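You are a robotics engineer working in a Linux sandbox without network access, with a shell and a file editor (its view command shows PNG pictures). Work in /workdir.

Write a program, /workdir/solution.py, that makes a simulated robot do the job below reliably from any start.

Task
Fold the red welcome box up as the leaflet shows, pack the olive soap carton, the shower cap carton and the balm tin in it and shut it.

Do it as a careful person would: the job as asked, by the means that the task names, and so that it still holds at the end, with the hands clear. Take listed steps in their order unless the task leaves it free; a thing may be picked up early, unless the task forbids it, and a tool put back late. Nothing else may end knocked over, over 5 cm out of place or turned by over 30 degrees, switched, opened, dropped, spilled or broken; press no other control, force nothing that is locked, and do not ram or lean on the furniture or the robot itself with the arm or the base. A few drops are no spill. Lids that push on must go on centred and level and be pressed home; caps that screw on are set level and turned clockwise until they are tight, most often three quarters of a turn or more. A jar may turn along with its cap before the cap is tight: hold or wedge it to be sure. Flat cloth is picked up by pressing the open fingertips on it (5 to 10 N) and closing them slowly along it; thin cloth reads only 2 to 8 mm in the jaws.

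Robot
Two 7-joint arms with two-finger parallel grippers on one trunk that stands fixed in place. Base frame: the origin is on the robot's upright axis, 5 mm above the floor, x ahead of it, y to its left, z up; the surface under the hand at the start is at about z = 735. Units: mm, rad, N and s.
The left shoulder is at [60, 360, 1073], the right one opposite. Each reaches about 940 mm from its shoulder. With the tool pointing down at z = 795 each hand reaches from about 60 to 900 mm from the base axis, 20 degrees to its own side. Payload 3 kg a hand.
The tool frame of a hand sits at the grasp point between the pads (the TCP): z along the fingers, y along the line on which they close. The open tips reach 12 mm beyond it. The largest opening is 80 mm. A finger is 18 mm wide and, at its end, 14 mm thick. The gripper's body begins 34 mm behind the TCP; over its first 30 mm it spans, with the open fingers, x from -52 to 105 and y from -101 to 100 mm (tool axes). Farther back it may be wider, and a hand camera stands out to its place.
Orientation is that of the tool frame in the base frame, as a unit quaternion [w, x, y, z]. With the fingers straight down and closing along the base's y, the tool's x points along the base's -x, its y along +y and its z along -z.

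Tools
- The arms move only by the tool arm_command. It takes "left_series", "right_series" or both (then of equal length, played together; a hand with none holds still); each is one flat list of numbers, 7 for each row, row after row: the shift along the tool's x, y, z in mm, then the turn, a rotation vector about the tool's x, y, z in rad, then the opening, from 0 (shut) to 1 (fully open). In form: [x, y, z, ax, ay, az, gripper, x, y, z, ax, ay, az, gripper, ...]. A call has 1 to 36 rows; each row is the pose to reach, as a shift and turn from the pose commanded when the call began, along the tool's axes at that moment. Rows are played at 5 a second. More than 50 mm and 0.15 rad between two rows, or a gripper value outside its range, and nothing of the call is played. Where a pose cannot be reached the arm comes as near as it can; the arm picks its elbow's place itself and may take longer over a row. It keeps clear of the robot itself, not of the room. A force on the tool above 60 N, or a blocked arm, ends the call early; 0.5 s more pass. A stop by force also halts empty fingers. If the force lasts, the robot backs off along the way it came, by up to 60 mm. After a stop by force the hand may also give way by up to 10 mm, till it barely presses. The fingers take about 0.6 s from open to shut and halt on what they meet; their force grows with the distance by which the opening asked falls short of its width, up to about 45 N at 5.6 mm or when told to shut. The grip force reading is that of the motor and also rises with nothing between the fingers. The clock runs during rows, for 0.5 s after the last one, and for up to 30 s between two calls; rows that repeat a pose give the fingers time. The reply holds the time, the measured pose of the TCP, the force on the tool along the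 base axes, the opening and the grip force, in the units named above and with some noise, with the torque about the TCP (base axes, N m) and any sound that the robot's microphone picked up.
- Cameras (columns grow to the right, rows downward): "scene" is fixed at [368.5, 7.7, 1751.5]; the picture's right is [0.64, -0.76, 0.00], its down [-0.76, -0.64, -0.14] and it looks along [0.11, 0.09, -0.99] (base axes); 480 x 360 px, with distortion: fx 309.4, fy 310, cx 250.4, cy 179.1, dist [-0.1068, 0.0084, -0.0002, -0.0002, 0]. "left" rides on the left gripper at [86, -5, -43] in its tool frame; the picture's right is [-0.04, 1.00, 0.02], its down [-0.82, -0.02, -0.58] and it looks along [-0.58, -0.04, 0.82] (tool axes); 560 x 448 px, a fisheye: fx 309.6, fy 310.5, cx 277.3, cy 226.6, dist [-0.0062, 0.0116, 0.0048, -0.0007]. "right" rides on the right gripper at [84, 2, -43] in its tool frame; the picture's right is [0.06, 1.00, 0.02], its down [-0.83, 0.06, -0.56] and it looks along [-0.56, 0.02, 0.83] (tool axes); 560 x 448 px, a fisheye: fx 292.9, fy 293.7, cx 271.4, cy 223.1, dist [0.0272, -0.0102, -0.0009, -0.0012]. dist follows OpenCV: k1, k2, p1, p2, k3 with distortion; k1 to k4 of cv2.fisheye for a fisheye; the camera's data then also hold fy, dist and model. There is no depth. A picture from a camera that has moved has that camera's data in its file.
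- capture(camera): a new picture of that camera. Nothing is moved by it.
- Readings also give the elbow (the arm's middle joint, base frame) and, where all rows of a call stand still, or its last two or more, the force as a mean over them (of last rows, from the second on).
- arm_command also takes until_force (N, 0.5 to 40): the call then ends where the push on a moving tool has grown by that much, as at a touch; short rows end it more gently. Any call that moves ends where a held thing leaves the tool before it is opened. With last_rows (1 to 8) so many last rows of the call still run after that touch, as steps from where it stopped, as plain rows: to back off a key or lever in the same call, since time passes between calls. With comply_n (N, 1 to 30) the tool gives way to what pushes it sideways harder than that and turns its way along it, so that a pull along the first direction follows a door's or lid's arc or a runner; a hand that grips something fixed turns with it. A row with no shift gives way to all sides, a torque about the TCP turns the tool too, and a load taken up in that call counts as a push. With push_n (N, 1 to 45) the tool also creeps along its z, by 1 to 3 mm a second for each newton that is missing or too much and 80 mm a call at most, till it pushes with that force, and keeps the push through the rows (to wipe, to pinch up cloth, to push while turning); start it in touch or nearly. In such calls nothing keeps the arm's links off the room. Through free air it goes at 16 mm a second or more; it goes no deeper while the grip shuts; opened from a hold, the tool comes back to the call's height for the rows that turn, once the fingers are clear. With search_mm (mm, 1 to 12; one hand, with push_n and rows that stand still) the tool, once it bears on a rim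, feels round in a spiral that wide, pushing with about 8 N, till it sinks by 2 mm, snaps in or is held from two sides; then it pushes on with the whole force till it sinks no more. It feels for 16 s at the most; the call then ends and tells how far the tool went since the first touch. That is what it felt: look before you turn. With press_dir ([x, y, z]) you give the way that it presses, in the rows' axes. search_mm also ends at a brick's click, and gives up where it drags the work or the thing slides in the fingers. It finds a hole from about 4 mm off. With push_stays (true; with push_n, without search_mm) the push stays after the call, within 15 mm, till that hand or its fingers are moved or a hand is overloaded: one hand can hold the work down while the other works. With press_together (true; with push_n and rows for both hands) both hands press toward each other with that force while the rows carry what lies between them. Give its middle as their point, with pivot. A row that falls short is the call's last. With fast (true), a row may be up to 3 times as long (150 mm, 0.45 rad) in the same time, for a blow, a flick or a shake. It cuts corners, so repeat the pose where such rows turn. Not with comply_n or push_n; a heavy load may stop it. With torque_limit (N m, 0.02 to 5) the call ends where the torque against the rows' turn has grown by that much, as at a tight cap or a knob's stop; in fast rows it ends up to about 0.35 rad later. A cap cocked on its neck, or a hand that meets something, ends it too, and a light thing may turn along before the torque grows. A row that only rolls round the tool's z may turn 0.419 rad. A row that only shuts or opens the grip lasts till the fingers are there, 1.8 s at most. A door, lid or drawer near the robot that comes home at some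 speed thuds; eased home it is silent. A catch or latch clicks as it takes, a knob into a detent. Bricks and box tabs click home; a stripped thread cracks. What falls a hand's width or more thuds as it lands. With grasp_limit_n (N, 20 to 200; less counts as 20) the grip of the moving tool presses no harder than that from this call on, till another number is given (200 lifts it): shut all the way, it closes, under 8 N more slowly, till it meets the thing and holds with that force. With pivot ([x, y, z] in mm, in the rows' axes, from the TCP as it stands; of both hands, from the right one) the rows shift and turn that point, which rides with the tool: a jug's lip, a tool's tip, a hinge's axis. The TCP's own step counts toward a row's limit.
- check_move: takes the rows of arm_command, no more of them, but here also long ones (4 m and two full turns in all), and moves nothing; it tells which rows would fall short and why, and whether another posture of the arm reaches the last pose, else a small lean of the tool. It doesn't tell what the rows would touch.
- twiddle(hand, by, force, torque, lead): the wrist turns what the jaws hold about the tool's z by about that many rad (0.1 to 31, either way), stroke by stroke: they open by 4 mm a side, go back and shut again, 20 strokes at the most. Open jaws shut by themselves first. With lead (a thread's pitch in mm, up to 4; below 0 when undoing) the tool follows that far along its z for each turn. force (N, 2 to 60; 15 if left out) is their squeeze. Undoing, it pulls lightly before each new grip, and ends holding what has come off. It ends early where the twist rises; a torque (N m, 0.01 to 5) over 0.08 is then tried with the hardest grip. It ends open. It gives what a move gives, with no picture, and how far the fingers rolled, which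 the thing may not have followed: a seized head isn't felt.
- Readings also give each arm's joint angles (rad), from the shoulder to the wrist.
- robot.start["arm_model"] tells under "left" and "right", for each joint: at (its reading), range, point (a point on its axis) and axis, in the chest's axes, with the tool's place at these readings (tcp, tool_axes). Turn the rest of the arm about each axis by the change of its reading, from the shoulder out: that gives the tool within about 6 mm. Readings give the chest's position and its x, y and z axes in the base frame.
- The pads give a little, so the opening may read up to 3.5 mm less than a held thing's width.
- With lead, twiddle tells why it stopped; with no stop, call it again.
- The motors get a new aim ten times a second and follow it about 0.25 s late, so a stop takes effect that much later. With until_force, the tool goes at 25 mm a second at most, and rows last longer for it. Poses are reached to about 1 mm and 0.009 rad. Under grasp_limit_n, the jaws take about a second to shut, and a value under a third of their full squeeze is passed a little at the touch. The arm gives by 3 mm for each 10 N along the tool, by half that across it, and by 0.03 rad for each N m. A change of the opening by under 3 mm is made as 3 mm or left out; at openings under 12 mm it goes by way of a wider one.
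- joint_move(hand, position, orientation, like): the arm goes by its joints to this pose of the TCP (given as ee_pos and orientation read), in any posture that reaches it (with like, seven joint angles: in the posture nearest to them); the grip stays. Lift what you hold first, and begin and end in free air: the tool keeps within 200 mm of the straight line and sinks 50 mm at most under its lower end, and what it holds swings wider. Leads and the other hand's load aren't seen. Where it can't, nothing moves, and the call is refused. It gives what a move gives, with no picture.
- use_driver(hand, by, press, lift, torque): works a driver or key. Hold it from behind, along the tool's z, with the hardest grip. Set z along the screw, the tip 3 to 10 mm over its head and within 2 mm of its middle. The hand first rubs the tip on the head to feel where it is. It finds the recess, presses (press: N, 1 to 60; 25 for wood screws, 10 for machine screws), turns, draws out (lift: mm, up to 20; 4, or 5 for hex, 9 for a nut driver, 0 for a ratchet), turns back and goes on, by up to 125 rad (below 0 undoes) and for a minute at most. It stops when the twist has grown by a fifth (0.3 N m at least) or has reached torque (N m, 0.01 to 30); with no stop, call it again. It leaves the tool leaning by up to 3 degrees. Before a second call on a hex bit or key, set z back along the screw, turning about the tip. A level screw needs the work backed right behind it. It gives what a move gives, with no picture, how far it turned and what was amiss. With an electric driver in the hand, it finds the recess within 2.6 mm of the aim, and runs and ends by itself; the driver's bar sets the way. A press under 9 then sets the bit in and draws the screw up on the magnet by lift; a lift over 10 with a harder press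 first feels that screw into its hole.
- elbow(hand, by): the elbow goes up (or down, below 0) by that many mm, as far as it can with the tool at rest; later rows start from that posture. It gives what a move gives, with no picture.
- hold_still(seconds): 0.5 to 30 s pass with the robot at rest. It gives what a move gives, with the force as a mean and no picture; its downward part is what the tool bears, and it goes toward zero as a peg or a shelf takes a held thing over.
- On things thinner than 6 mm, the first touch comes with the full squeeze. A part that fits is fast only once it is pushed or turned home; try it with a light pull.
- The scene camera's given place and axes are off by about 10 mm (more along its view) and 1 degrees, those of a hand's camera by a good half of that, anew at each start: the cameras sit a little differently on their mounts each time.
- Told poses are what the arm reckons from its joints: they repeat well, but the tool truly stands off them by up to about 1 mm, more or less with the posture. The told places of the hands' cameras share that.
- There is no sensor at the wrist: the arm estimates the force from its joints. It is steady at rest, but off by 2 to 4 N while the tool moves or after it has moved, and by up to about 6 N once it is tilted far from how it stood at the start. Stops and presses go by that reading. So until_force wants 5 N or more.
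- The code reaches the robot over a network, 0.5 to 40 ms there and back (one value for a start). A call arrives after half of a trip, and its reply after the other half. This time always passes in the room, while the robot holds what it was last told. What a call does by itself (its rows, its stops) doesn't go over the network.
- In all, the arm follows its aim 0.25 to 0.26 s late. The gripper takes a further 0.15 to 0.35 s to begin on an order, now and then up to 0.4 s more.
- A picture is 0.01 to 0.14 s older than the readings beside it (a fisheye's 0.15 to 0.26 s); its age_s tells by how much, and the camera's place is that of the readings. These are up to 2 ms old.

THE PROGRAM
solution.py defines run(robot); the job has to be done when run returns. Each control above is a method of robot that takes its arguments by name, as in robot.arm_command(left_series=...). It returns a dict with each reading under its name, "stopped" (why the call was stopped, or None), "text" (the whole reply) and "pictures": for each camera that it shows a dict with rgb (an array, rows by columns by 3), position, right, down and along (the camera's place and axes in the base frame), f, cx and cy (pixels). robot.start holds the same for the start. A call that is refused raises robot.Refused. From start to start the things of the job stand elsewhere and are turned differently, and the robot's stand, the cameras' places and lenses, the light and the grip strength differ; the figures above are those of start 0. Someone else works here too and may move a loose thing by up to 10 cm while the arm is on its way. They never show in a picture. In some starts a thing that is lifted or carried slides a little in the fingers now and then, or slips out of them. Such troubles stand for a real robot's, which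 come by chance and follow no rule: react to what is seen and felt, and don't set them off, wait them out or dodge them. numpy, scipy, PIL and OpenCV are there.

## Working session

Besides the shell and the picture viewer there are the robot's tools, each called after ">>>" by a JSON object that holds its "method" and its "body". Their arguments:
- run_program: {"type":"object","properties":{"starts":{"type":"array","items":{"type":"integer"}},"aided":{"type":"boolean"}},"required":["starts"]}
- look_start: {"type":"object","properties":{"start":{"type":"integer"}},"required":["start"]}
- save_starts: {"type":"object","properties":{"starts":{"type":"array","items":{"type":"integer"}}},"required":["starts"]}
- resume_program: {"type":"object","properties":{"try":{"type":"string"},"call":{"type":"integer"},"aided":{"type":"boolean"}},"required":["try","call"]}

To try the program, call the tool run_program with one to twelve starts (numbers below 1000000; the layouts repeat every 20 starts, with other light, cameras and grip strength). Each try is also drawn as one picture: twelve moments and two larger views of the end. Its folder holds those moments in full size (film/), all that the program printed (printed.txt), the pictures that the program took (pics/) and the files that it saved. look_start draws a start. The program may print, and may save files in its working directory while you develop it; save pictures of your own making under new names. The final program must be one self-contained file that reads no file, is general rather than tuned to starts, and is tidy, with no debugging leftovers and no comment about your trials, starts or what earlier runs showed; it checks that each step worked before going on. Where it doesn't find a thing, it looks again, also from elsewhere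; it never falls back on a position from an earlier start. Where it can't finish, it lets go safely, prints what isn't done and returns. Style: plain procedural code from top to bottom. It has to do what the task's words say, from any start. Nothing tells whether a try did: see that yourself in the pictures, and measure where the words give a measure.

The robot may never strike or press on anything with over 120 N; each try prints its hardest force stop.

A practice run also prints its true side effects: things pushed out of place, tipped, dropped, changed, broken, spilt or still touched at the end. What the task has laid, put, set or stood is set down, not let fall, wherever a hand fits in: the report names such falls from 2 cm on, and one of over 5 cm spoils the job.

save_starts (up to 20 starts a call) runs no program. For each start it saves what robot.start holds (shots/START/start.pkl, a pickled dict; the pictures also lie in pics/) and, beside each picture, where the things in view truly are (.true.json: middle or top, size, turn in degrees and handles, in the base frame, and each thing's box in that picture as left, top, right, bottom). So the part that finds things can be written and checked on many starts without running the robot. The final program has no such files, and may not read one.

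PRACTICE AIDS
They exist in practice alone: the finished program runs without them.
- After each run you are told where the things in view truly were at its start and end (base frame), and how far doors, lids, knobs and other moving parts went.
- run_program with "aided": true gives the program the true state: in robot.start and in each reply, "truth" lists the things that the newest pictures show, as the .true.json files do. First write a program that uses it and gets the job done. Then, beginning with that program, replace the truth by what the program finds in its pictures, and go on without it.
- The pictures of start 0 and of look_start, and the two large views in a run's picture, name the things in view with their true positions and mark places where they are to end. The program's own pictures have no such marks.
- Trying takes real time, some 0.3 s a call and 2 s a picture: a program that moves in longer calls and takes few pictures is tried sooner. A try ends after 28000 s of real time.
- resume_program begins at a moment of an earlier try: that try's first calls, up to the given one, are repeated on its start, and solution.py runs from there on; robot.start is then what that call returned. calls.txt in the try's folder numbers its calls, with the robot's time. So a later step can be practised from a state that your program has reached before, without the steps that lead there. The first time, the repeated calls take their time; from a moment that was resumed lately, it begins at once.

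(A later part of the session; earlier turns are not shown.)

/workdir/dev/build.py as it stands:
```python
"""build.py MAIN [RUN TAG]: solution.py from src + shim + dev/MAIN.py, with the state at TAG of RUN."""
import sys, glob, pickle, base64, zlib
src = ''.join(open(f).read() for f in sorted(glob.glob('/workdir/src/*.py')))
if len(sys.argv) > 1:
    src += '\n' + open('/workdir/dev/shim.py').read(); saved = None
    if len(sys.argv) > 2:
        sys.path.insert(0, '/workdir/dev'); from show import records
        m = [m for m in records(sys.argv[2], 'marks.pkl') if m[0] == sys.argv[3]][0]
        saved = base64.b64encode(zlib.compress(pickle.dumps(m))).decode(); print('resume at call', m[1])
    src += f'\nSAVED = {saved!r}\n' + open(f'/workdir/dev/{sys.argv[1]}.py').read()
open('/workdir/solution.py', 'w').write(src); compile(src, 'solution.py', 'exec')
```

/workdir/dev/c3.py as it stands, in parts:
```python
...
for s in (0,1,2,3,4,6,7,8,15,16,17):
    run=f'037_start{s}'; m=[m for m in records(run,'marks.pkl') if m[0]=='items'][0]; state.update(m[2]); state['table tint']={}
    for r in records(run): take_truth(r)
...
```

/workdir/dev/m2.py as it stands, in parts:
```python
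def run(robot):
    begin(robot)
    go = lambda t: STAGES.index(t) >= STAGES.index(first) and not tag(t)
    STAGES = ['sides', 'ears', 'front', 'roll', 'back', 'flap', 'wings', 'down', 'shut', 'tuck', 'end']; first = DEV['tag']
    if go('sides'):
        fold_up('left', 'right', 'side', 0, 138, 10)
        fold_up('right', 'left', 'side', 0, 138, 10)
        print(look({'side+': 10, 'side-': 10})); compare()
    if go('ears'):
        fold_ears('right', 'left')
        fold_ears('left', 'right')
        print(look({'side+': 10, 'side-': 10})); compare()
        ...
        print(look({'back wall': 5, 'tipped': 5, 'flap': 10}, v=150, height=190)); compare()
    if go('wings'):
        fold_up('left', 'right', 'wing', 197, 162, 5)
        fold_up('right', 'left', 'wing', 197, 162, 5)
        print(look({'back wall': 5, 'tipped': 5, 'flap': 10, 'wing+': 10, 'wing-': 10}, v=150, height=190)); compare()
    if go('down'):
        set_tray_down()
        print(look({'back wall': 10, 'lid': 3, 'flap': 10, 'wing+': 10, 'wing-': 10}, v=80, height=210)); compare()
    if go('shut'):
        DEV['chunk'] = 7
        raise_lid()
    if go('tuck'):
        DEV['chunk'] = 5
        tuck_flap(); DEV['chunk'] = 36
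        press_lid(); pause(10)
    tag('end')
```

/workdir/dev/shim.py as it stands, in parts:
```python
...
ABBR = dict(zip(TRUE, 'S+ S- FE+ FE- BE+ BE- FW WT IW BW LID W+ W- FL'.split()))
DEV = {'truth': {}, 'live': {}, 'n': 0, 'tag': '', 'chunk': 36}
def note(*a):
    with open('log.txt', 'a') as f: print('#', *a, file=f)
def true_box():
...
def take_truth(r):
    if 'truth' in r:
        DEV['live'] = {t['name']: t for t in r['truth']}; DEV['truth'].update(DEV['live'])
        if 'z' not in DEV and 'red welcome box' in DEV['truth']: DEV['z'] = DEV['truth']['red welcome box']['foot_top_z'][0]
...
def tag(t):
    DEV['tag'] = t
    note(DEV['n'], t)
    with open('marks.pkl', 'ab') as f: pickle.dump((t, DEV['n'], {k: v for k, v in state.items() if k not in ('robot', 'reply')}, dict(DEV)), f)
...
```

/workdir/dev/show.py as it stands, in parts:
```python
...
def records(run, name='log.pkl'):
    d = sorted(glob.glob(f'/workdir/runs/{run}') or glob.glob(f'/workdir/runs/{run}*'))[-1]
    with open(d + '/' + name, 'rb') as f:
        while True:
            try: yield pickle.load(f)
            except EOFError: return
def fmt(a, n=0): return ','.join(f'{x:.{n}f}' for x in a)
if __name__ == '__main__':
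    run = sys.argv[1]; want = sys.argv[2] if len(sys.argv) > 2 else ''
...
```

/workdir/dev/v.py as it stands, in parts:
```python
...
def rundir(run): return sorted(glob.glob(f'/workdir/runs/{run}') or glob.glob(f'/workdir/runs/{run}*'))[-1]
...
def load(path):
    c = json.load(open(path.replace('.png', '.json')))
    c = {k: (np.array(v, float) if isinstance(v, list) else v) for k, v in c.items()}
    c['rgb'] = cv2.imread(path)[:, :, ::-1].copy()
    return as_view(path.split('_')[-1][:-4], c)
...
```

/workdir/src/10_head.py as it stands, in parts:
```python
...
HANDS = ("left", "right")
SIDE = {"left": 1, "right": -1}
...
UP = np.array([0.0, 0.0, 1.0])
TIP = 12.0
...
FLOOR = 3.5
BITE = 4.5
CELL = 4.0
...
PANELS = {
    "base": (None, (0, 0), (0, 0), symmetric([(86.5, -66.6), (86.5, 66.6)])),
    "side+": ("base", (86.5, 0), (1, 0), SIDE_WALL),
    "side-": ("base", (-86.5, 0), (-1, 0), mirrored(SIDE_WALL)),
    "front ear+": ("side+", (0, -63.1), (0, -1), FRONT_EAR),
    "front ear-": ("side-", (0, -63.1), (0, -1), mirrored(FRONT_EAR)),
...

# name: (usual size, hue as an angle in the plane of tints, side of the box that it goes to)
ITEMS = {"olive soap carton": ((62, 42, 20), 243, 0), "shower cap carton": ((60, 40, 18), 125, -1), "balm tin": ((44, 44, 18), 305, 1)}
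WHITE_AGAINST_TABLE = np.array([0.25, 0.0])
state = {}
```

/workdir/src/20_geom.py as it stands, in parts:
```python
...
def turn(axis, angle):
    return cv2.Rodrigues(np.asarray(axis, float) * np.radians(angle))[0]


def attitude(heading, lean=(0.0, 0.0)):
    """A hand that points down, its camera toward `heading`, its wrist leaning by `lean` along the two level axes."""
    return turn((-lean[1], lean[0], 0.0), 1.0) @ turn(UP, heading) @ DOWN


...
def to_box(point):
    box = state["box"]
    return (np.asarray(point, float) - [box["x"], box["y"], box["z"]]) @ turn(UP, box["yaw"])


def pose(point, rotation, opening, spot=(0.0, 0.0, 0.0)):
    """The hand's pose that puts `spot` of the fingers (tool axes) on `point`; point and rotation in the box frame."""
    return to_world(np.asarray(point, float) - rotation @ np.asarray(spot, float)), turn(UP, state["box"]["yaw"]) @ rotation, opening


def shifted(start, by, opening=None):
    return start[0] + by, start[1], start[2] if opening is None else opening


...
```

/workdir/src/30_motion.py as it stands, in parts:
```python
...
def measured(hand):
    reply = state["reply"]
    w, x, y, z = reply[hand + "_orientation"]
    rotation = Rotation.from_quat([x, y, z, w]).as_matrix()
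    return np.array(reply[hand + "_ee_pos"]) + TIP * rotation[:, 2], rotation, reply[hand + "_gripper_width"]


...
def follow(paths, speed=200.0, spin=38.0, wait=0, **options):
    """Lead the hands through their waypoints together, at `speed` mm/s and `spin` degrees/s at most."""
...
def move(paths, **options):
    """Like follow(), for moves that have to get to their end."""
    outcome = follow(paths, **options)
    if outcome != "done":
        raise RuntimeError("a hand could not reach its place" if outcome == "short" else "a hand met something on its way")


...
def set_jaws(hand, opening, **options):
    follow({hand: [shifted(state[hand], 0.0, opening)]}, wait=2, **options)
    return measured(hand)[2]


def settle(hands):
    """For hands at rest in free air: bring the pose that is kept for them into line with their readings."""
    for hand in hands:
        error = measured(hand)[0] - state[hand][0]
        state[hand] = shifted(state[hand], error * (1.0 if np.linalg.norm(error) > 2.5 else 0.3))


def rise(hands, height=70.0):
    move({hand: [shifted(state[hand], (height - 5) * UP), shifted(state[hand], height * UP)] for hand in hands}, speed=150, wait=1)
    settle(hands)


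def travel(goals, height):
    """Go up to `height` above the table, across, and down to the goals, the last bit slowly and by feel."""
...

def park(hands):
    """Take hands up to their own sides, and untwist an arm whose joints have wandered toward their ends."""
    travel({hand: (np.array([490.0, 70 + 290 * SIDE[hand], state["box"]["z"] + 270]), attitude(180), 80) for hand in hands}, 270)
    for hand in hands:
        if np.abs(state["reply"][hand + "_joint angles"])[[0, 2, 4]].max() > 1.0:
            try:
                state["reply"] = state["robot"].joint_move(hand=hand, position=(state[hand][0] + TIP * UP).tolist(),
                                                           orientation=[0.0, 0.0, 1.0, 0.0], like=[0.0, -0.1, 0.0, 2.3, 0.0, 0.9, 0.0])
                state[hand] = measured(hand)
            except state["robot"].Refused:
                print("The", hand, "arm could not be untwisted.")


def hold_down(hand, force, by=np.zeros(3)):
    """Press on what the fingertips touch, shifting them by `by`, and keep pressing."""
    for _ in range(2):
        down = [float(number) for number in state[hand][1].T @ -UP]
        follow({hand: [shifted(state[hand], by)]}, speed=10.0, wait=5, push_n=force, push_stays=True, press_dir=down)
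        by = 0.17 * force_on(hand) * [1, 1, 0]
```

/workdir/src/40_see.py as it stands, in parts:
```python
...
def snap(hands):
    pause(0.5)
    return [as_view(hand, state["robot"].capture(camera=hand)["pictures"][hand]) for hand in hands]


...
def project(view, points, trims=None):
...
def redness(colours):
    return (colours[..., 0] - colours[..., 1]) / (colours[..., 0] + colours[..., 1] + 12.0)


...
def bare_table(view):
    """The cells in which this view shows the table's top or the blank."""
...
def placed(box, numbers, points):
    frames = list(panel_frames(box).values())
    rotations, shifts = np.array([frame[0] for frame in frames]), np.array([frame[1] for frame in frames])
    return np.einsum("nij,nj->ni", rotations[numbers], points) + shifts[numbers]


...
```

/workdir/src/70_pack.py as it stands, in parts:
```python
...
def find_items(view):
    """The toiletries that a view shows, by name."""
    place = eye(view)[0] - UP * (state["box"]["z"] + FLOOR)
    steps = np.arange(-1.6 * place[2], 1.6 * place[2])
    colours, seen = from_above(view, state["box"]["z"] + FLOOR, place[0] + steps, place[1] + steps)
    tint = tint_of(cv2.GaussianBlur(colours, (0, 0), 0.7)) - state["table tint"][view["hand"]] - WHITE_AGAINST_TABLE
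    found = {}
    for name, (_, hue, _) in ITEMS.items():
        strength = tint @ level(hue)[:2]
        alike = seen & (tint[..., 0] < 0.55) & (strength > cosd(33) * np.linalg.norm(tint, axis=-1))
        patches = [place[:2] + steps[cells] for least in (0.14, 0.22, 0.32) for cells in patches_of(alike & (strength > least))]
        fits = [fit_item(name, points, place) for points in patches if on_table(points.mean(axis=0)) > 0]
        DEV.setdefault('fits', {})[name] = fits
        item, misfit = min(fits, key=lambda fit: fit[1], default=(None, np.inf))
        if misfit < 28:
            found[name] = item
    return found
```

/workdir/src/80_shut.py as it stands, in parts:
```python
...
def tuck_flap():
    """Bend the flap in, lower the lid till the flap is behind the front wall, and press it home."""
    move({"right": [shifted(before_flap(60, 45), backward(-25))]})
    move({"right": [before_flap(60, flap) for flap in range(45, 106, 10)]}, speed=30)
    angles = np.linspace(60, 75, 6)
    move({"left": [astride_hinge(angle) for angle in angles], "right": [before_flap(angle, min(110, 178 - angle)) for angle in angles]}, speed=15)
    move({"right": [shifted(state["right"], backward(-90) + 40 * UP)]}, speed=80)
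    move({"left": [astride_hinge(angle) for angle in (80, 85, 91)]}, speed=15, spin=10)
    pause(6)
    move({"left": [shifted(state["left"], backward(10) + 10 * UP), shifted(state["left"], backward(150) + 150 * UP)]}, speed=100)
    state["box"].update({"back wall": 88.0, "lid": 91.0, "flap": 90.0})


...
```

```bash
cd /workdir && python3 - <<'E'
s=open('src/10_head.py').read()
s=s.replace("side of the box that it goes to","its place along u in the box").replace("243, 0)","243, -3)").replace("125, -1)","125, -52)").replace("305, 1)","305, 49)")
open('src/10_head.py','w').write(s)
s=open('src/30_motion.py').read()
a=s.index("def park("); b=s.index("def hold_down")
s=s[:a]+'''def set_posture(hand, like):
    """With the hand staying where it is, bring the arm into the posture nearest to these joint angles."""
    tip, rotation, _ = state[hand]
    try:
        state["reply"] = state["robot"].joint_move(hand=hand, position=(tip - TIP * rotation[:, 2]).tolist(), like=like,
                                                   orientation=np.roll(Rotation.from_matrix(rotation).as_quat(), 1).tolist())
        state[hand] = measured(hand)
    except state["robot"].Refused:
        print("The", hand, "arm keeps its posture.")


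def park(hands):
    """Take hands up to their own sides, and untwist an arm whose joints have wandered toward their ends."""
    travel({hand: (np.array([470.0, 100 + 260 * SIDE[hand], state["box"]["z"] + 270]), attitude(180), 80) for hand in hands}, 270)
    for hand in hands:
        if np.abs(state["reply"][hand + "_joint angles"])[[0, 2, 4]].max() > 1.0:
            set_posture(hand, [0.2 - 0.2 * SIDE[hand], -0.1, 0.0, 2.3, 0.0, 0.9, 0.0])


'''+s[b:]
open('src/30_motion.py','w').write(s)
s=open('src/70_pack.py').read().replace("misfit < 28","misfit < 24")
s+='''def gap_to(name, item, points):
    """How far level points are from an item's sides."""
    local = np.abs((points - item["place"]) @ turn(UP, item["yaw"])[:2, :2])
    if name == "balm tin":
        return np.linalg.norm(local, axis=1) - item["size"][0] / 2
    return np.linalg.norm(np.maximum(local - item["size"][:2] / 2, 0), axis=1)


def best_grip(name, items):
    """The grip that leaves the fingers most room: the hand's heading, the width gripped, the opening and that room.

    Only the item that goes into the middle of the box can be set down there with the jaws across its short side.
    """
    item = items[name]
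    turns = range(0, 180, 15) if name == "balm tin" else (0, 90) if name == "olive soap carton" else (90,)
    options = []
    for angle in turns:
        heading = (item["yaw"] + angle - 95) % 180 + 95
        width = item["size"][0 if angle else 1]
        for play in (9, 5):
            opening = min(80, width + 2 * play)
            fingers = np.array([(x, side * (opening / 2 + y)) for x in (-9, 0, 9) for y in (0, 8, 17) for side in (-1, 1)])
            fingers = item["place"] + fingers @ turn(UP, heading)[:2, :2].T
            room = min([(opening - width) / 2] + [gap_to(other, items[other], fingers).min() for other in items if other != name])
            options.append({"heading": heading, "width": width, "opening": opening, "room": room, "lengthwise": name == "balm tin" or angle > 0})
    return max(options, key=lambda grip: grip["room"] - abs(grip["heading"] - 170) / 100 - grip["lengthwise"])


def hover_over(name, items):
    """Bring the hand over an item, looking again till it lies where the hand is.  Gives the grip, or None if it is gone."""
    grip = best_grip(name, items)
    for _ in range(4):
        travel({"right": (np.append(items[name]["place"], state["box"]["z"] + 100), attitude(grip["heading"]), 80)}, 100)
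        items = find_items(snap(["right"])[0])
        if name not in items:
            return None
        grip = dict(best_grip(name, items), place=items[name]["place"])
        if np.linalg.norm(grip["place"] - state["right"][0][:2]) < 12:
            return grip
    return None


def lookouts():
    """Places from which the right hand sees, one after the other, the parts of the table that it can reach."""
    return [np.array([x, y, state["box"]["z"] + 280]) for x, y in ((430, -150), (540, -110), (360, -120), (400, 60), (540, 60))]


def seek(name):
    for place in lookouts():
        travel({"right": (place, attitude(180), 80)}, 280)
        items = find_items(snap(["right"])[0])
        grip = name in items and hover_over(name, items)
        if grip:
            return grip
    raise RuntimeError("the " + name + " was not found")


def is_held(grip):
    return abs(measured("right")[2] - grip["width"]) < 9


def pick_up(grip):
    low = (np.append(grip["place"], state["box"]["z"] + FLOOR + GRIP_HEIGHT), attitude(grip["heading"]), grip["opening"])
    move({"right": [shifted(low, 80 * UP), shifted(low, 45 * UP)]}, wait=2)
    follow({"right": [shifted(low, 16 * UP)]}, speed=25, until_force=8)
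    follow({"right": [low]}, speed=10, until_force=6)
    short = measured("right")[0][2] - low[0][2]
    note('pick', grip, short)
    if short < 5:
        follow({"right": [shifted(low, (short + 1) * UP * (short > 1))]}, wait=1)
        set_jaws("right", 0, grasp_limit_n=20)
        grip["height"] = state["right"][0][2] - state["box"]["z"]
    move({"right": [shifted(low, 15 * UP, state["right"][2])]}, speed=30)
    move({"right": [shifted(low, 68 * UP, state["right"][2])]}, speed=80, wait=1)
    return short < 5 and is_held(grip)


def set_down(name, grip):
    """Carry the held item over its place in the box, lower it till it stands and let it go."""
    low = pose((ITEMS[name][2], 2 + 5 * (grip["width"] > 63), grip["height"]), attitude(180 if grip["lengthwise"] else 270), 0)
    move({"right": [shifted(low, 68 * UP)]}, speed=120, wait=2)
    if not is_held(grip):
        return
    settle(["right"])
    if follow({"right": [shifted(low, 24 * UP)]}, speed=25, until_force=6) == "done":
        follow({"right": [shifted(low, -5 * UP)]}, speed=8, until_force=5)
    note('down', to_box(measured("right")[0]), measured("right")[2])
    set_jaws("right", measured("right")[2] + 8)
    rise(["right"], 90)


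def pack():
    park(HANDS)
    set_posture("right", [1.0, -0.1, -0.6, 2.3, 0.0, 0.9, 0.5])
    for name in ITEMS:
        tag(name[:4])
        grip = seek(name)
        if pick_up(grip):
            set_down(name, grip)
    travel({"right": pose((0, 20, 130), attitude(270), 80)}, 130)
    print({n: (to_box(np.append(i["place"], 0)).round()[:2]) for n, i in find_items(snap(["right"])[0]).items()}, {n: sorted(round(f[1]) for f in F) for n, F in DEV['fits'].items()})


'''
open('src/70_pack.py','w').write(s)
s=open('dev/m2.py').read()
s=s.replace("'shut', 'tuck'","'shut', 'raise', 'tuck'").replace("""    if go('shut'):
        DEV['chunk'] = 7
""","""    if go('shut'):
        if not state['table tint']: bare_table(snap(['right'])[0])
        pack()
    if go('raise'):
        DEV['chunk'] = 7
""")
open('dev/m2.py','w').write(s)
E
sed -i 's/^BITE = 4.5/GRIP_HEIGHT = 8.0\nBITE = 4.5/' src/10_head.py
sed -i 's/range(45, 106, 10)/range(45, 112, 11)/; s/min(110, 178 - angle)/min(115, 182 - angle)/; s/(80, 85, 91)/(80, 85, 89)/' src/80_shut.py
python3 dev/build.py m2 032 shut
```

```text
resume at call 262
```

>>> {"method": "resume_program", "body": {"try": "032_start18", "call": 262, "aided": true}}

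```text
start 18: the program ran to its end; ended at 716 s after 104 calls; force stops 0; side effects: none; picture: runs/038_start18/film.png
truly, at the start (base frame, mm): red welcome box middle [567.0, 247.0, 741.0], turned 164.0 degrees; olive soap carton middle [529.0, -200.0, 753.0], turned 131.0 degrees; red welcome box inside top [567.0, 245.0, 742.0], turned 164.0 degrees; shower cap carton middle [634.0, -197.0, 752.0], turned -31.0 degrees; balm tin middle [459.0, -164.0, 751.0], turned 43.0 degrees; red welcome box front wall middle [593.0, 336.0, 741.0], turned to -0.0 degrees (shut 90.0, open 0.0); red welcome box wall top middle [601.0, 363.0, 741.0], turned to -0.0 degrees (shut 90.0, open 0.0); red welcome box right side middle [460.0, 278.0, 741.0], turned to -0.0 degrees (shut 90.0, open 0.0); red welcome box right front ear middle [485.0, 367.0, 741.0], turned to -0.0 degrees (shut 90.0, open 0.0); red welcome box inner wall middle [609.0, 391.0, 741.0], turned to -0.0 degrees (shut 90.0, open 0.0); toiletries tray middle [549.0, -189.0, 745.0], turned 72.0 degrees; red welcome box back wall middle [542.0, 158.0, 741.0], turned to -0.0 degrees (shut 90.0, open 0.0); fire extinguisher middle [804.0, -422.0, 908.0], turned -177.0 degrees; red welcome box right back ear middle [434.0, 190.0, 741.0], turned to 0.0 degrees (shut 90.0, open 0.0); red welcome box left side middle [675.0, 216.0, 741.0], turned to -0.0 degrees (shut 90.0, open 0.0); red welcome box left front ear middle [701.0, 305.0, 741.0], turned to -0.0 degrees (shut 90.0, open 0.0)
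truly, at the end (base frame, mm): red welcome box middle [574.0, 62.0, 741.0], turned 0.0 degrees; olive soap carton middle [571.0, 62.0, 752.0], turned -90.0 degrees; red welcome box inside top [574.0, 64.0, 742.0], turned 0.0 degrees; shower cap carton middle [523.0, 62.0, 751.0], turned -89.0 degrees; balm tin middle [624.0, 63.0, 751.0], turned 58.0 degrees; red welcome box wall top middle [574.0, -1.0, 792.0], turned to 89.8 degrees (shut 90.0, open 0.0); red welcome box lid middle [574.0, 69.0, 791.0], turned to 92.8 degrees (shut 90.0, open 0.0); red welcome box lid flap middle [574.0, 7.0, 770.0], turned to 86.5 degrees (shut 90.0, open 0.0); red welcome box inner wall middle [574.0, 3.0, 766.0], turned to 89.7 degrees (shut 90.0, open 0.0); red welcome box front wall middle [574.0, -4.0, 766.0], turned to 89.4 degrees (shut 90.0, open 0.0); red welcome box left lid wing middle [493.0, 66.0, 772.0], turned to 93.9 degrees (shut 90.0, open 0.0); red welcome box right lid wing middle [655.0, 67.0, 772.0], turned to 93.7 degrees (shut 90.0, open 0.0); red welcome box right side middle [660.0, 63.0, 766.0], turned to 90.0 degrees (shut 90.0, open 0.0); red welcome box left side middle [487.0, 62.0, 766.0], turned to 89.4 degrees (shut 90.0, open 0.0); red welcome box back wall middle [573.0, 130.0, 766.0], turned to 87.6 degrees (shut 90.0, open 0.0); red welcome box left back ear middle [515.0, 126.0, 766.0], turned to 89.4 degrees (shut 90.0, open 0.0)
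truly, parts that move: red welcome box front wall turns from 90 (shut) to 0 (open) degrees: -0 at the start, -0 to 89.5 on the way, 89.4 at the end; red welcome box wall top turns from 90 (shut) to 0 (open) degrees: -0 at the start, -0 to 89.8 on the way, 89.8 at the end; red welcome box right side turns from 90 (shut) to 0 (open) degrees: -0 at the start, -0 to 90.1 on the way, 90 at the end; red welcome box right front ear turns from 90 (shut) to 0 (open) degrees: -0 at the start, -0 to -0 on the way, -0 at the end; red welcome box inner wall turns from 90 (shut) to 0 (open) degrees: -0 at the start, -0 to 89.7 on the way, 89.7 at the end; red welcome box back wall turns from 90 (shut) to 0 (open) degrees: -0 at the start, -0 to 90.5 on the way, 87.6 at the end; red welcome box right back ear turns from 90 (shut) to 0 (open) degrees: 0 at the start, 0 to 90 on the way, 89.5 at the end; red welcome box left side turns from 90 (shut) to 0 (open) degrees: -0 at the start, -0 to 89.4 on the way, 89.4 at the end
{'olive soap carton': array([-3.,  0.]), 'shower cap carton': array([-51.,   1.]), 'balm tin': array([53.,  6.])} {'olive soap carton': [11, 11, 11, 156, 163, 169, 201, 209, 245], 'shower cap carton': [4, 6, 9], 'balm tin': [11, 11, 11, 69, 71, 107, 129, 169, 184]}
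```

```bash
cd /workdir && cat runs/038*/log.txt | cut -c1-220 | sed 's/np.float64//g'; G=1 python3 dev/show.py 038 show,tuck | cut -c1-200; python3 - <<'E'
import sys; sys.path.insert(0,'/workdir/dev')
from v import *
for r in records('038'):
    if r['call'] in('hold_still','joint_move'): print(r['n'],r['tag'],np.round(r['right_joint angles'],2)[[0,1,2,4,6]],np.round(r['right_elbow']),np.round(r['right_ee_pos']))
E
```

```text
# 262 shut
# 267 oliv
# pick {'heading': (130.92902150966177), 'width': (39.632689055041105), 'opening': (57.632689055041105), 'room': (9.0), 'lengthwise': False, 'place': array([ 528.449675  , -200.218
# down [-2.51324769  1.36861712 11.29225087] 39.8
# 285 show
# pick {'heading': (238.24447006557082), 'width': (59.87894814994468), 'opening': (77.87894814994468), 'room': (9.0), 'lengthwise': True, 'place': array([ 633.56725733, -196.407197
# down [-52.08869611   2.10649466  14.29217881] 58.6
# 303 balm
# pick {'heading': (165.6492413693104), 'width': (43.58379754396158), 'opening': (61.58379754396158), 'room': (9.0), 'lengthwise': True, 'place': array([ 458.48806203, -163.8490794
# down [49.58691197  1.26965758 10.49215481] 42.8
# 324 raise
# 345 tuck
# 366 end
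== show
286 t552 R(-143.6,-214.2,281.2)F(1,-1,0)w79.6 box(0,1,0,0) S+90 S-89 BE+86 BE-86 FW89 WT90 IW90 BW40 W+94 W-94 FL66
287 t553
289 t557 R(62.1,-264.2,100.7)F(0,-1,1)
290 t558
292 t560 R(60.0,-262.9,56.6)F(-1,-1,0)
293 t562 R(60.1,-262.4,27.9)F(0,-1,0)
294 t564 R(59.8,-262.4,13.0)F(-1,-1,2)
295 t565 R(59.7,-262.5,15.1)F(-1,-1,0)
296 t567 R(59.7,-262.4,15.0)F(-1,-1,0)w58.6
297 t568 R(59.5,-262.4,26.9)F(0,-1,-1)
298 t570 R(60.2,-262.3,80.1)F(0,-1,0)
299 t573 R(-52.2,1.7,81.6)F(0,-1,0)
300 t576 R(-51.6,1.8,38.1)F(0,0,2)
301 t580 R(-52.1,2.1,14.3)F(1,-2,2) [R.body~FW:7 R.body~WT:5 R.body~IW:7] STOP 
302 t581 R(-51.9,1.1,14.1)F(1,-1,1)w66.8 [R.body~BE-:7 R.body~FW:7 R.body~WT:5 R.body~IW:7]
303 t583 R(-51.5,2.1,104.1)F(0,-2,0)
== tuck
346 t663 l(-27.5,43.5,73.1)F(-4,2,30)w64.6 R(14.5,-97.8,104.8)F(-2,1,1)w77.7 box(1,1,0,0) FE-90 BE+90 BE-90 BW90 LID53
347 t665 l(-27.3,43.6,73.1)F(-2,1,29) R(14.5,-73.5,103.7)F(-1,0,-1) FL68
348 t666 l(-27.1,44.1,73.0)F(-2,3,29) R(14.5,-58.4,86.6)F(-1,-1,1) BW89 LID55 FL99
349 t667 l(-27.1,44.3,73.1)F(-3,4,29) R(14.4,-54.4,83.9)F(-2,-2,0) FL105 [L.body~R.block:29]
350 t668 L(-26.7,41.9,70.4)F(-3,2,28) R(14.5,-55.9,71.9)F(0,-2,0) LID60 FL106 [L.body~R.block:20]
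351 t670 L(-27.5,40.0,59.3)F(-2,3,5)w66.1 R(14.6,-58.8,62.9)F(-1,-1,1) box(1,2,0,0) BW90 LID70 FL105 [L.body~R.block:12]
352 t671 L(-27.6,39.4,56.0)F(-2,3,0) R(15.6,-61.4,56.0)F(1,-2,4) LID76 FL102 [L.body~R.block:9]
353 t673 R(14.6,-125.4,83.4)F(0,2,-1) box(1,0,0,0) BW89 LID77 FL97
354 t674 R(14.5,-151.2,94.7)F(0,0,0) box(1,-1,0,0)
355 t676 L(-28.5,36.8,51.1)F(1,1,3) box(0,-3,0,0) BW87 LID88 FL91
356 t677 L(-28.3,37.0,48.1)F(0,1,2) LID93 FL87
357 t684
358 t686 L(-27.6,101.8,114.8)F(0,-1,1)
359 t688 L(-28.1,171.9,184.4)F(-2,0,0)
360 t689 L(-27.5,186.2,198.0)F(0,1,0)
361 t691 R(0.8,-54.1,83.7)F(-1,0,-1)w59.7
362 t692 R(0.4,-55.0,63.6)F(0,-1,1)
363 t696 R(1.6,-53.8,54.7)F(0,1,2) box(1,-3,0,0) STOP 
364 t704 box(0,-3,0,0)
365 t706 R(0.3,-53.9,124.6)F(-1,1,-1) box(1,-3,0,0)
366 t716
263 shut [ 0.46  0.4   0.54 -0.26  0.94] [ 211. -239. 1336.] [425. 148. 960.]
266 shut [ 0.14 -0.22  0.31  0.08  0.39] [  63. -334. 1399.] [ 470. -160. 1020.]
267 shut [ 0.96 -0.24 -0.5  -0.14  0.56] [  89. -386. 1397.] [ 470. -160. 1021.]
269 oliv [ 0.95 -0.35 -0.42 -0.17  0.65] [  66. -409. 1396.] [ 430. -150. 1030.]
272 oliv [ 0.85  0.28 -0.49  0.27  0.99] [ 194. -267. 1356.] [ 529. -202.  850.]
287 show [ 0.52 -0.32  0.01 -0.    0.52] [  42. -369. 1399.] [ 430. -148. 1031.]
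290 show [ 0.32  0.47 -0.05  0.03 -0.76] [ 266. -295. 1318.] [ 635. -198.  851.]
305 balm [ 0.83 -0.33 -0.3  -0.12  0.62] [  59. -396. 1398.] [ 430. -148. 1032.]
308 balm [ 0.77  0.14 -0.3   0.1   0.66] [ 165. -292. 1375.] [ 459. -167.  851.]
323 balm [ 0.58  0.63  0.15 -0.12 -0.78] [ 264. -210. 1280.] [574.  85. 880.]
357 tuck [ 0.72  0.48 -0.3   1.   -1.95] [ 238. -237. 1318.] [588. -90. 844.]
364 tuck [ 1.08  0.72 -0.47  0.47 -1.24] [ 218. -146. 1263.] [574.  12. 805.]
366 tuck [ 1.11  0.58 -0.52  0.38 -1.18] [ 200. -169. 1298.] [574.  12. 875.]
```

View /workdir/runs/038_start18/film.png

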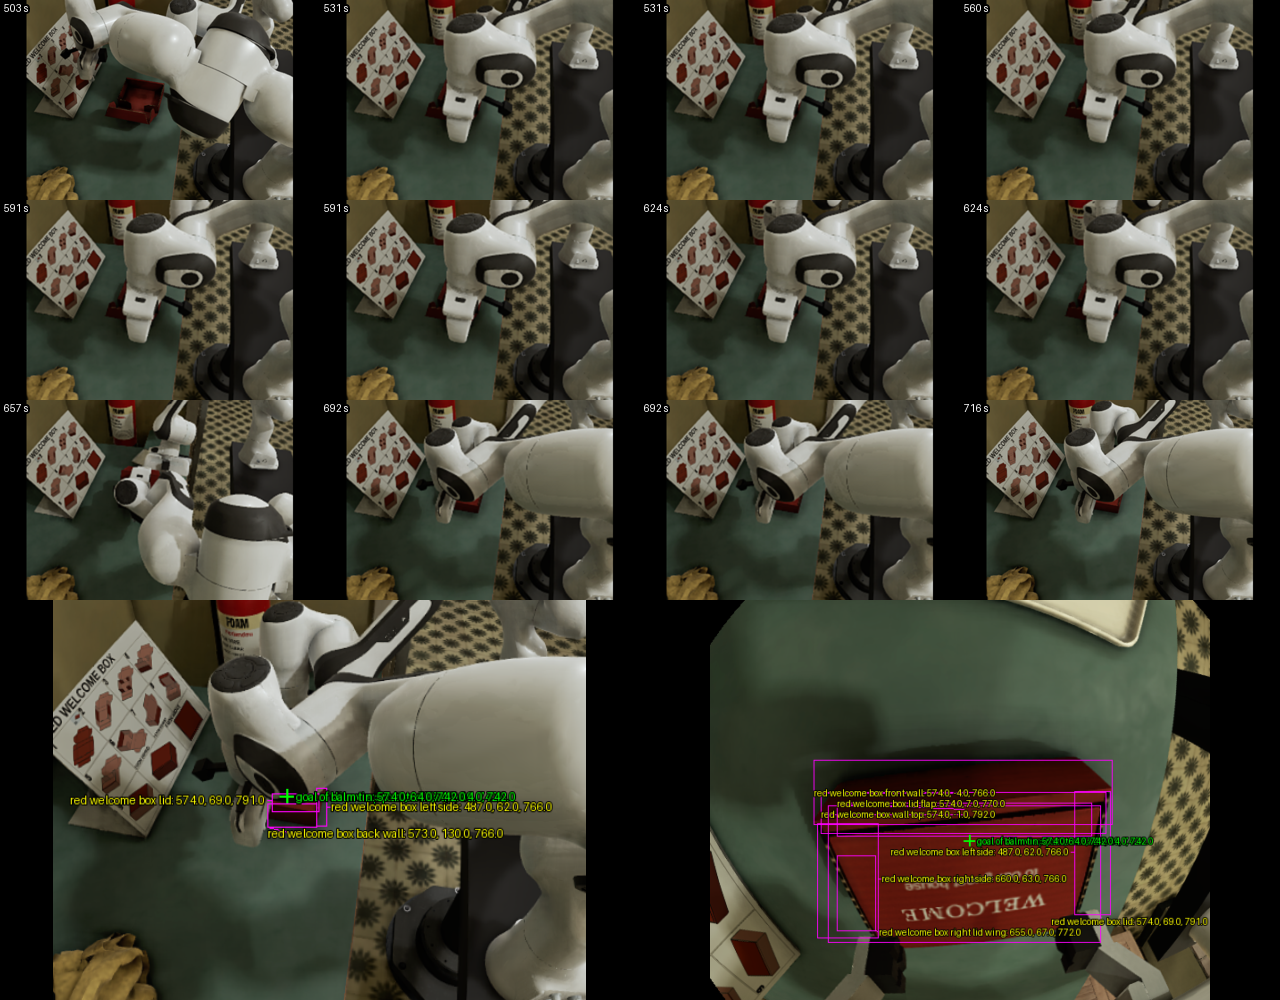

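```bash
cd /workdir && python3 - <<'E'
s=open('src/40_see.py').read()
s+='''def search_box(views, box, ranges):
    """Try place, turn and the angles in `ranges`, one after the other, for the best cover of what is red in the views.

    Gives the box and the share of its silhouette that is wrong.
    """
    outlines = [np.array(panel[3]) for panel in PANELS.values()]
    outlines = [np.concatenate([corners + part * (np.roll(corners, -1, axis=0) - corners) for part in (0, 0.25, 0.5, 0.75)], axis=1).reshape(-1, 2) for corners in outlines]
    numbers = np.concatenate([np.full(len(outline), number) for number, outline in enumerate(outlines)])
    points = np.pad(np.concatenate(outlines), ((0, 0), (0, 1)))
    votes = []
    for view in views:
        red = redness(cv2.blur(view["rgb"], (3, 3))[::2, ::2])
        votes.append(np.select([red > 0.28, red < -0.01], [1.0, -1.0], -0.2))

    def silhouettes(trial):
        spots = placed(trial, numbers, points)
        masks = [np.zeros(vote.shape, np.uint8) for vote in votes]
        for view, mask in zip(views, masks):
            eighths = np.round(4 * project(view, spots)).astype(np.int32)
            for number in range(len(PANELS)):
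                cv2.fillPoly(mask, [eighths[numbers == number]], 1, shift=3)
        return masks

    def score(trial):
        change = sum(abs(trial[name] - box[name]) for name in ranges)
        return sum(vote[mask > 0].sum() for vote, mask in zip(votes, silhouettes(trial))) - 0.7 * change

    limits = {name: (box[name] - reach, box[name] + reach) for name, reach in (("x", 130), ("y", 130), ("yaw", 60))}
    best = box
    for width in (1.0, 1.0, 0.3, 0.1, 1.0, 0.1, 0.04):
        for name, (low, high) in dict(limits, **ranges).items():
            values = np.linspace(max(low, best[name] - width * (high - low)), min(high, best[name] + width * (high - low)), 17)
            best = max([best] + [dict(best, **{name: value}) for value in values], key=score)
    masks = silhouettes(best)
    wrong = sum(np.sum((vote < -0.5) & (mask > 0)) + np.sum((vote > 0) & (cv2.dilate(mask, np.ones((31, 31))) > mask)) for vote, mask in zip(votes, masks))
    return best, wrong / max(1, sum(int(mask.sum()) for mask in masks))


'''
open('src/40_see.py','w').write(s)
E
cat > dev/c5.py <<'E'
import sys; sys.path.insert(0,'dev')
from v import *
def looks(run):
    M=list(records(run,'marks.pkl')); state.update(M[0][2]); DEV.update(M[0][3]); state['trims']=M[-1][2]['trims']; R=list(records(run))
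    P=sorted(glob.glob(rundir(run)+'/pics/*.png')); caps=[i for i,r in enumerate(R) if r['call']=='capture']
    nums=[int(os.path.basename(p)[:3]) for p in P]; off=max(range(-400,400),key=lambda o:sum(R[i]['n']+o in nums for i in caps))
    for i,r in enumerate(R):
        take_truth(r)
        if r['call']=='capture' and R[i-1]['call']=='capture' and r['tag']!='survey':
            yield r['tag'],[load(P[nums.index(q['n']+off)]) for q in R[i-1:i+1]],true_box()
if __name__=='__main__':
  rng=np.random.default_rng(0)
  for run in sys.argv[1:]:
    for t,V,T in looks(run):
        rg={'sides':{'side+':(0,100),'side-':(0,100)},'ears':{k:(0,100) for k in PANELS if 'side' in k or 'ear' in k},'roll':{'front wall':(0,90),'wall top':(0,90),'inner wall':(0,90)},'back':{'back wall':(0,70)},'flap':{'flap':(0,100),'tipped':(0,60),'back wall':(0,70)},'wings':{'wing+':(0,110),'wing-':(0,110)},'down':{'tipped':(0,60),'back wall':(0,70)}}.get(t,{})
        for k in range(3):
            g=dict(T); 
            if k: g['x']+=rng.uniform(-75,75); g['y']+=rng.uniform(-75,75); g['yaw']+=rng.uniform(-35,35)
            if k!=1:
                for n in rg: g[n]=rng.uniform(*rg[n])
            t0=time.time(); b,w=search_box(V,g,rg)
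            print(run,t,k,f'{w:.3f} {time.time()-t0:.1f}s',' '.join(f'{ABBR.get(n,n)}{b[n]-T[n]:+.0f}' for n in ['x','y','yaw']+list(rg)))
E
python3 dev/c5.py 020 022 026 030 032 2>&1 | tail -50
```

```text
020 slide0 0 0.005 0.2s x+0 y+0 yaw+0
020 slide0 1 0.005 0.2s x+2 y+1 yaw-0
020 slide0 2 0.007 0.2s x-1 y-0 yaw-0
Traceback (most recent call last):
  File "/workdir/dev/c5.py", line 14, in <module>
    for t,V,T in looks(run):
                 ~~~~~^^^^^
  File "/workdir/dev/c5.py", line 10, in looks
    yield r['tag'],[load(P[nums.index(q['n']+off)]) for q in R[i-1:i+1]],true_box()
                           ~~~~~~~~~~^^^^^^^^^^^^
ValueError: 52 is not in list
```

```bash
cd /workdir && ls runs/020*/pics runs/032*/pics | grep -v json | tr '\n' ' '; python3 - <<'E'
s=open('/workdir/dev/c5.py').read()
s=s.replace("""    nums=[int(os.path.basename(p)[:3]) for p in P]; off=max(range(-400,400),key=lambda o:sum(R[i]['n']+o in nums for i in caps))
""","""    P=[p for p in P if not os.path.basename(p).startswith('000')]; P=dict(zip(caps,P))
""").replace("[load(P[nums.index(q['n']+off)]) for q in R[i-1:i+1]]","[load(P[q]) for q in (i-1,i)]")
open('/workdir/dev/c5.py','w').write(s)
E
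python3 dev/c5.py 020 022 026 030 032 2>&1 | tail -50
```

```text
runs/020_start18/pics: 000_left.png 000_right.png 000_scene.png 003_left.png 004_right.png 008_right.png 009_left.png 013_right.png 014_left.png 017_right.png 018_left.png 036_left.png 037_right.png 056_left.png 057_right.png 070_left.png 071_right.png 095_left.png 096_right.png  runs/032_start18/pics: 298_right.png 312_left.png 313_right.png 020 slide0 0 0.005 0.2s x+0 y+0 yaw+0
020 slide0 1 0.005 0.2s x+2 y+1 yaw-0
020 slide0 2 0.007 0.2s x-1 y-0 yaw-0
020 slide1 0 0.006 0.2s x+1 y+0 yaw+0
020 slide1 1 0.006 0.2s x+2 y-0 yaw+0
020 slide1 2 0.011 0.2s x-2 y+1 yaw+0
020 slide2 0 0.006 0.2s x+1 y+0 yaw+0
020 slide2 1 0.005 0.2s x+0 y+1 yaw+0
020 slide2 2 0.075 0.2s x-19 y+13 yaw+1
020 sides 0 0.006 0.3s x+1 y+0 yaw+0 S+-1 S-+0
020 sides 1 0.007 0.3s x+2 y+0 yaw-0 S+-1 S-+0
020 sides 2 0.008 0.3s x+1 y+1 yaw+0 S++0 S-+0
022 sides 0 0.042 0.3s x-3 y-3 yaw-1 S++20 S--72
022 sides 1 0.064 0.3s x-17 y-23 yaw-6 S+-48 S--40
022 sides 2 0.069 0.3s x-20 y-23 yaw-7 S+-47 S--37
026 ears 0 0.005 0.5s x+1 y-1 yaw+0 S++15 S-+8 FE+-37 FE-+1 BE+-71 BE--1
026 ears 1 0.005 0.5s x+4 y-2 yaw+0 S++15 S-+6 FE+-35 FE-+5 BE+-78 BE--4
026 ears 2 0.008 0.5s x+2 y+1 yaw+0 S++15 S--28 FE+-40 FE--2 BE+-65 BE--2
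026 roll 0 0.249 0.3s x-3 y-6 yaw-2 FW-47 WT-55 IW-56
026 roll 1 0.270 0.3s x-17 y-13 yaw-6 FW-47 WT+27 IW-0
026 roll 2 0.206 0.3s x-21 y-50 yaw+32 FW-45 WT-47 IW+28
030 roll 0 0.005 0.3s x+0 y+0 yaw+0 FW-1 WT-45 IW-33
030 roll 1 0.009 0.3s x+0 y+1 yaw+0 FW-2 WT+0 IW+0
030 roll 2 0.004 0.3s x-0 y-3 yaw-1 FW+1 WT-3 IW-48
030 back 0 0.009 0.2s x+1 y-2 yaw+0 BW-0
030 back 1 0.009 0.2s x+2 y-2 yaw-0 BW-0
030 back 2 0.010 0.2s x+0 y-1 yaw-0 BW+0
030 flap 0 0.082 0.3s x+10 y-3 yaw+0 FL-16 tipped+14 BW+14
030 flap 1 0.075 0.3s x+12 y+5 yaw+3 FL-35 tipped-0 BW-1
030 flap 2 0.088 0.3s x+14 y-7 yaw-1 FL-26 tipped+14 BW+15
030 wings 0 0.049 0.3s x+3 y-1 yaw+0 W++7 W-+8
030 wings 1 0.093 0.3s x+3 y-12 yaw-5 W++14 W--43
030 wings 2 0.061 0.3s x+5 y+5 yaw+2 W++5 W-+11
032 down 0 0.322 0.3s x+26 y-16 yaw+19 tipped+28 BW+1
032 down 1 0.363 0.3s x+45 y-12 yaw+30 tipped+30 BW-10
032 down 2 0.418 0.3s x-71 y-66 yaw-34 tipped+59 BW+22
```

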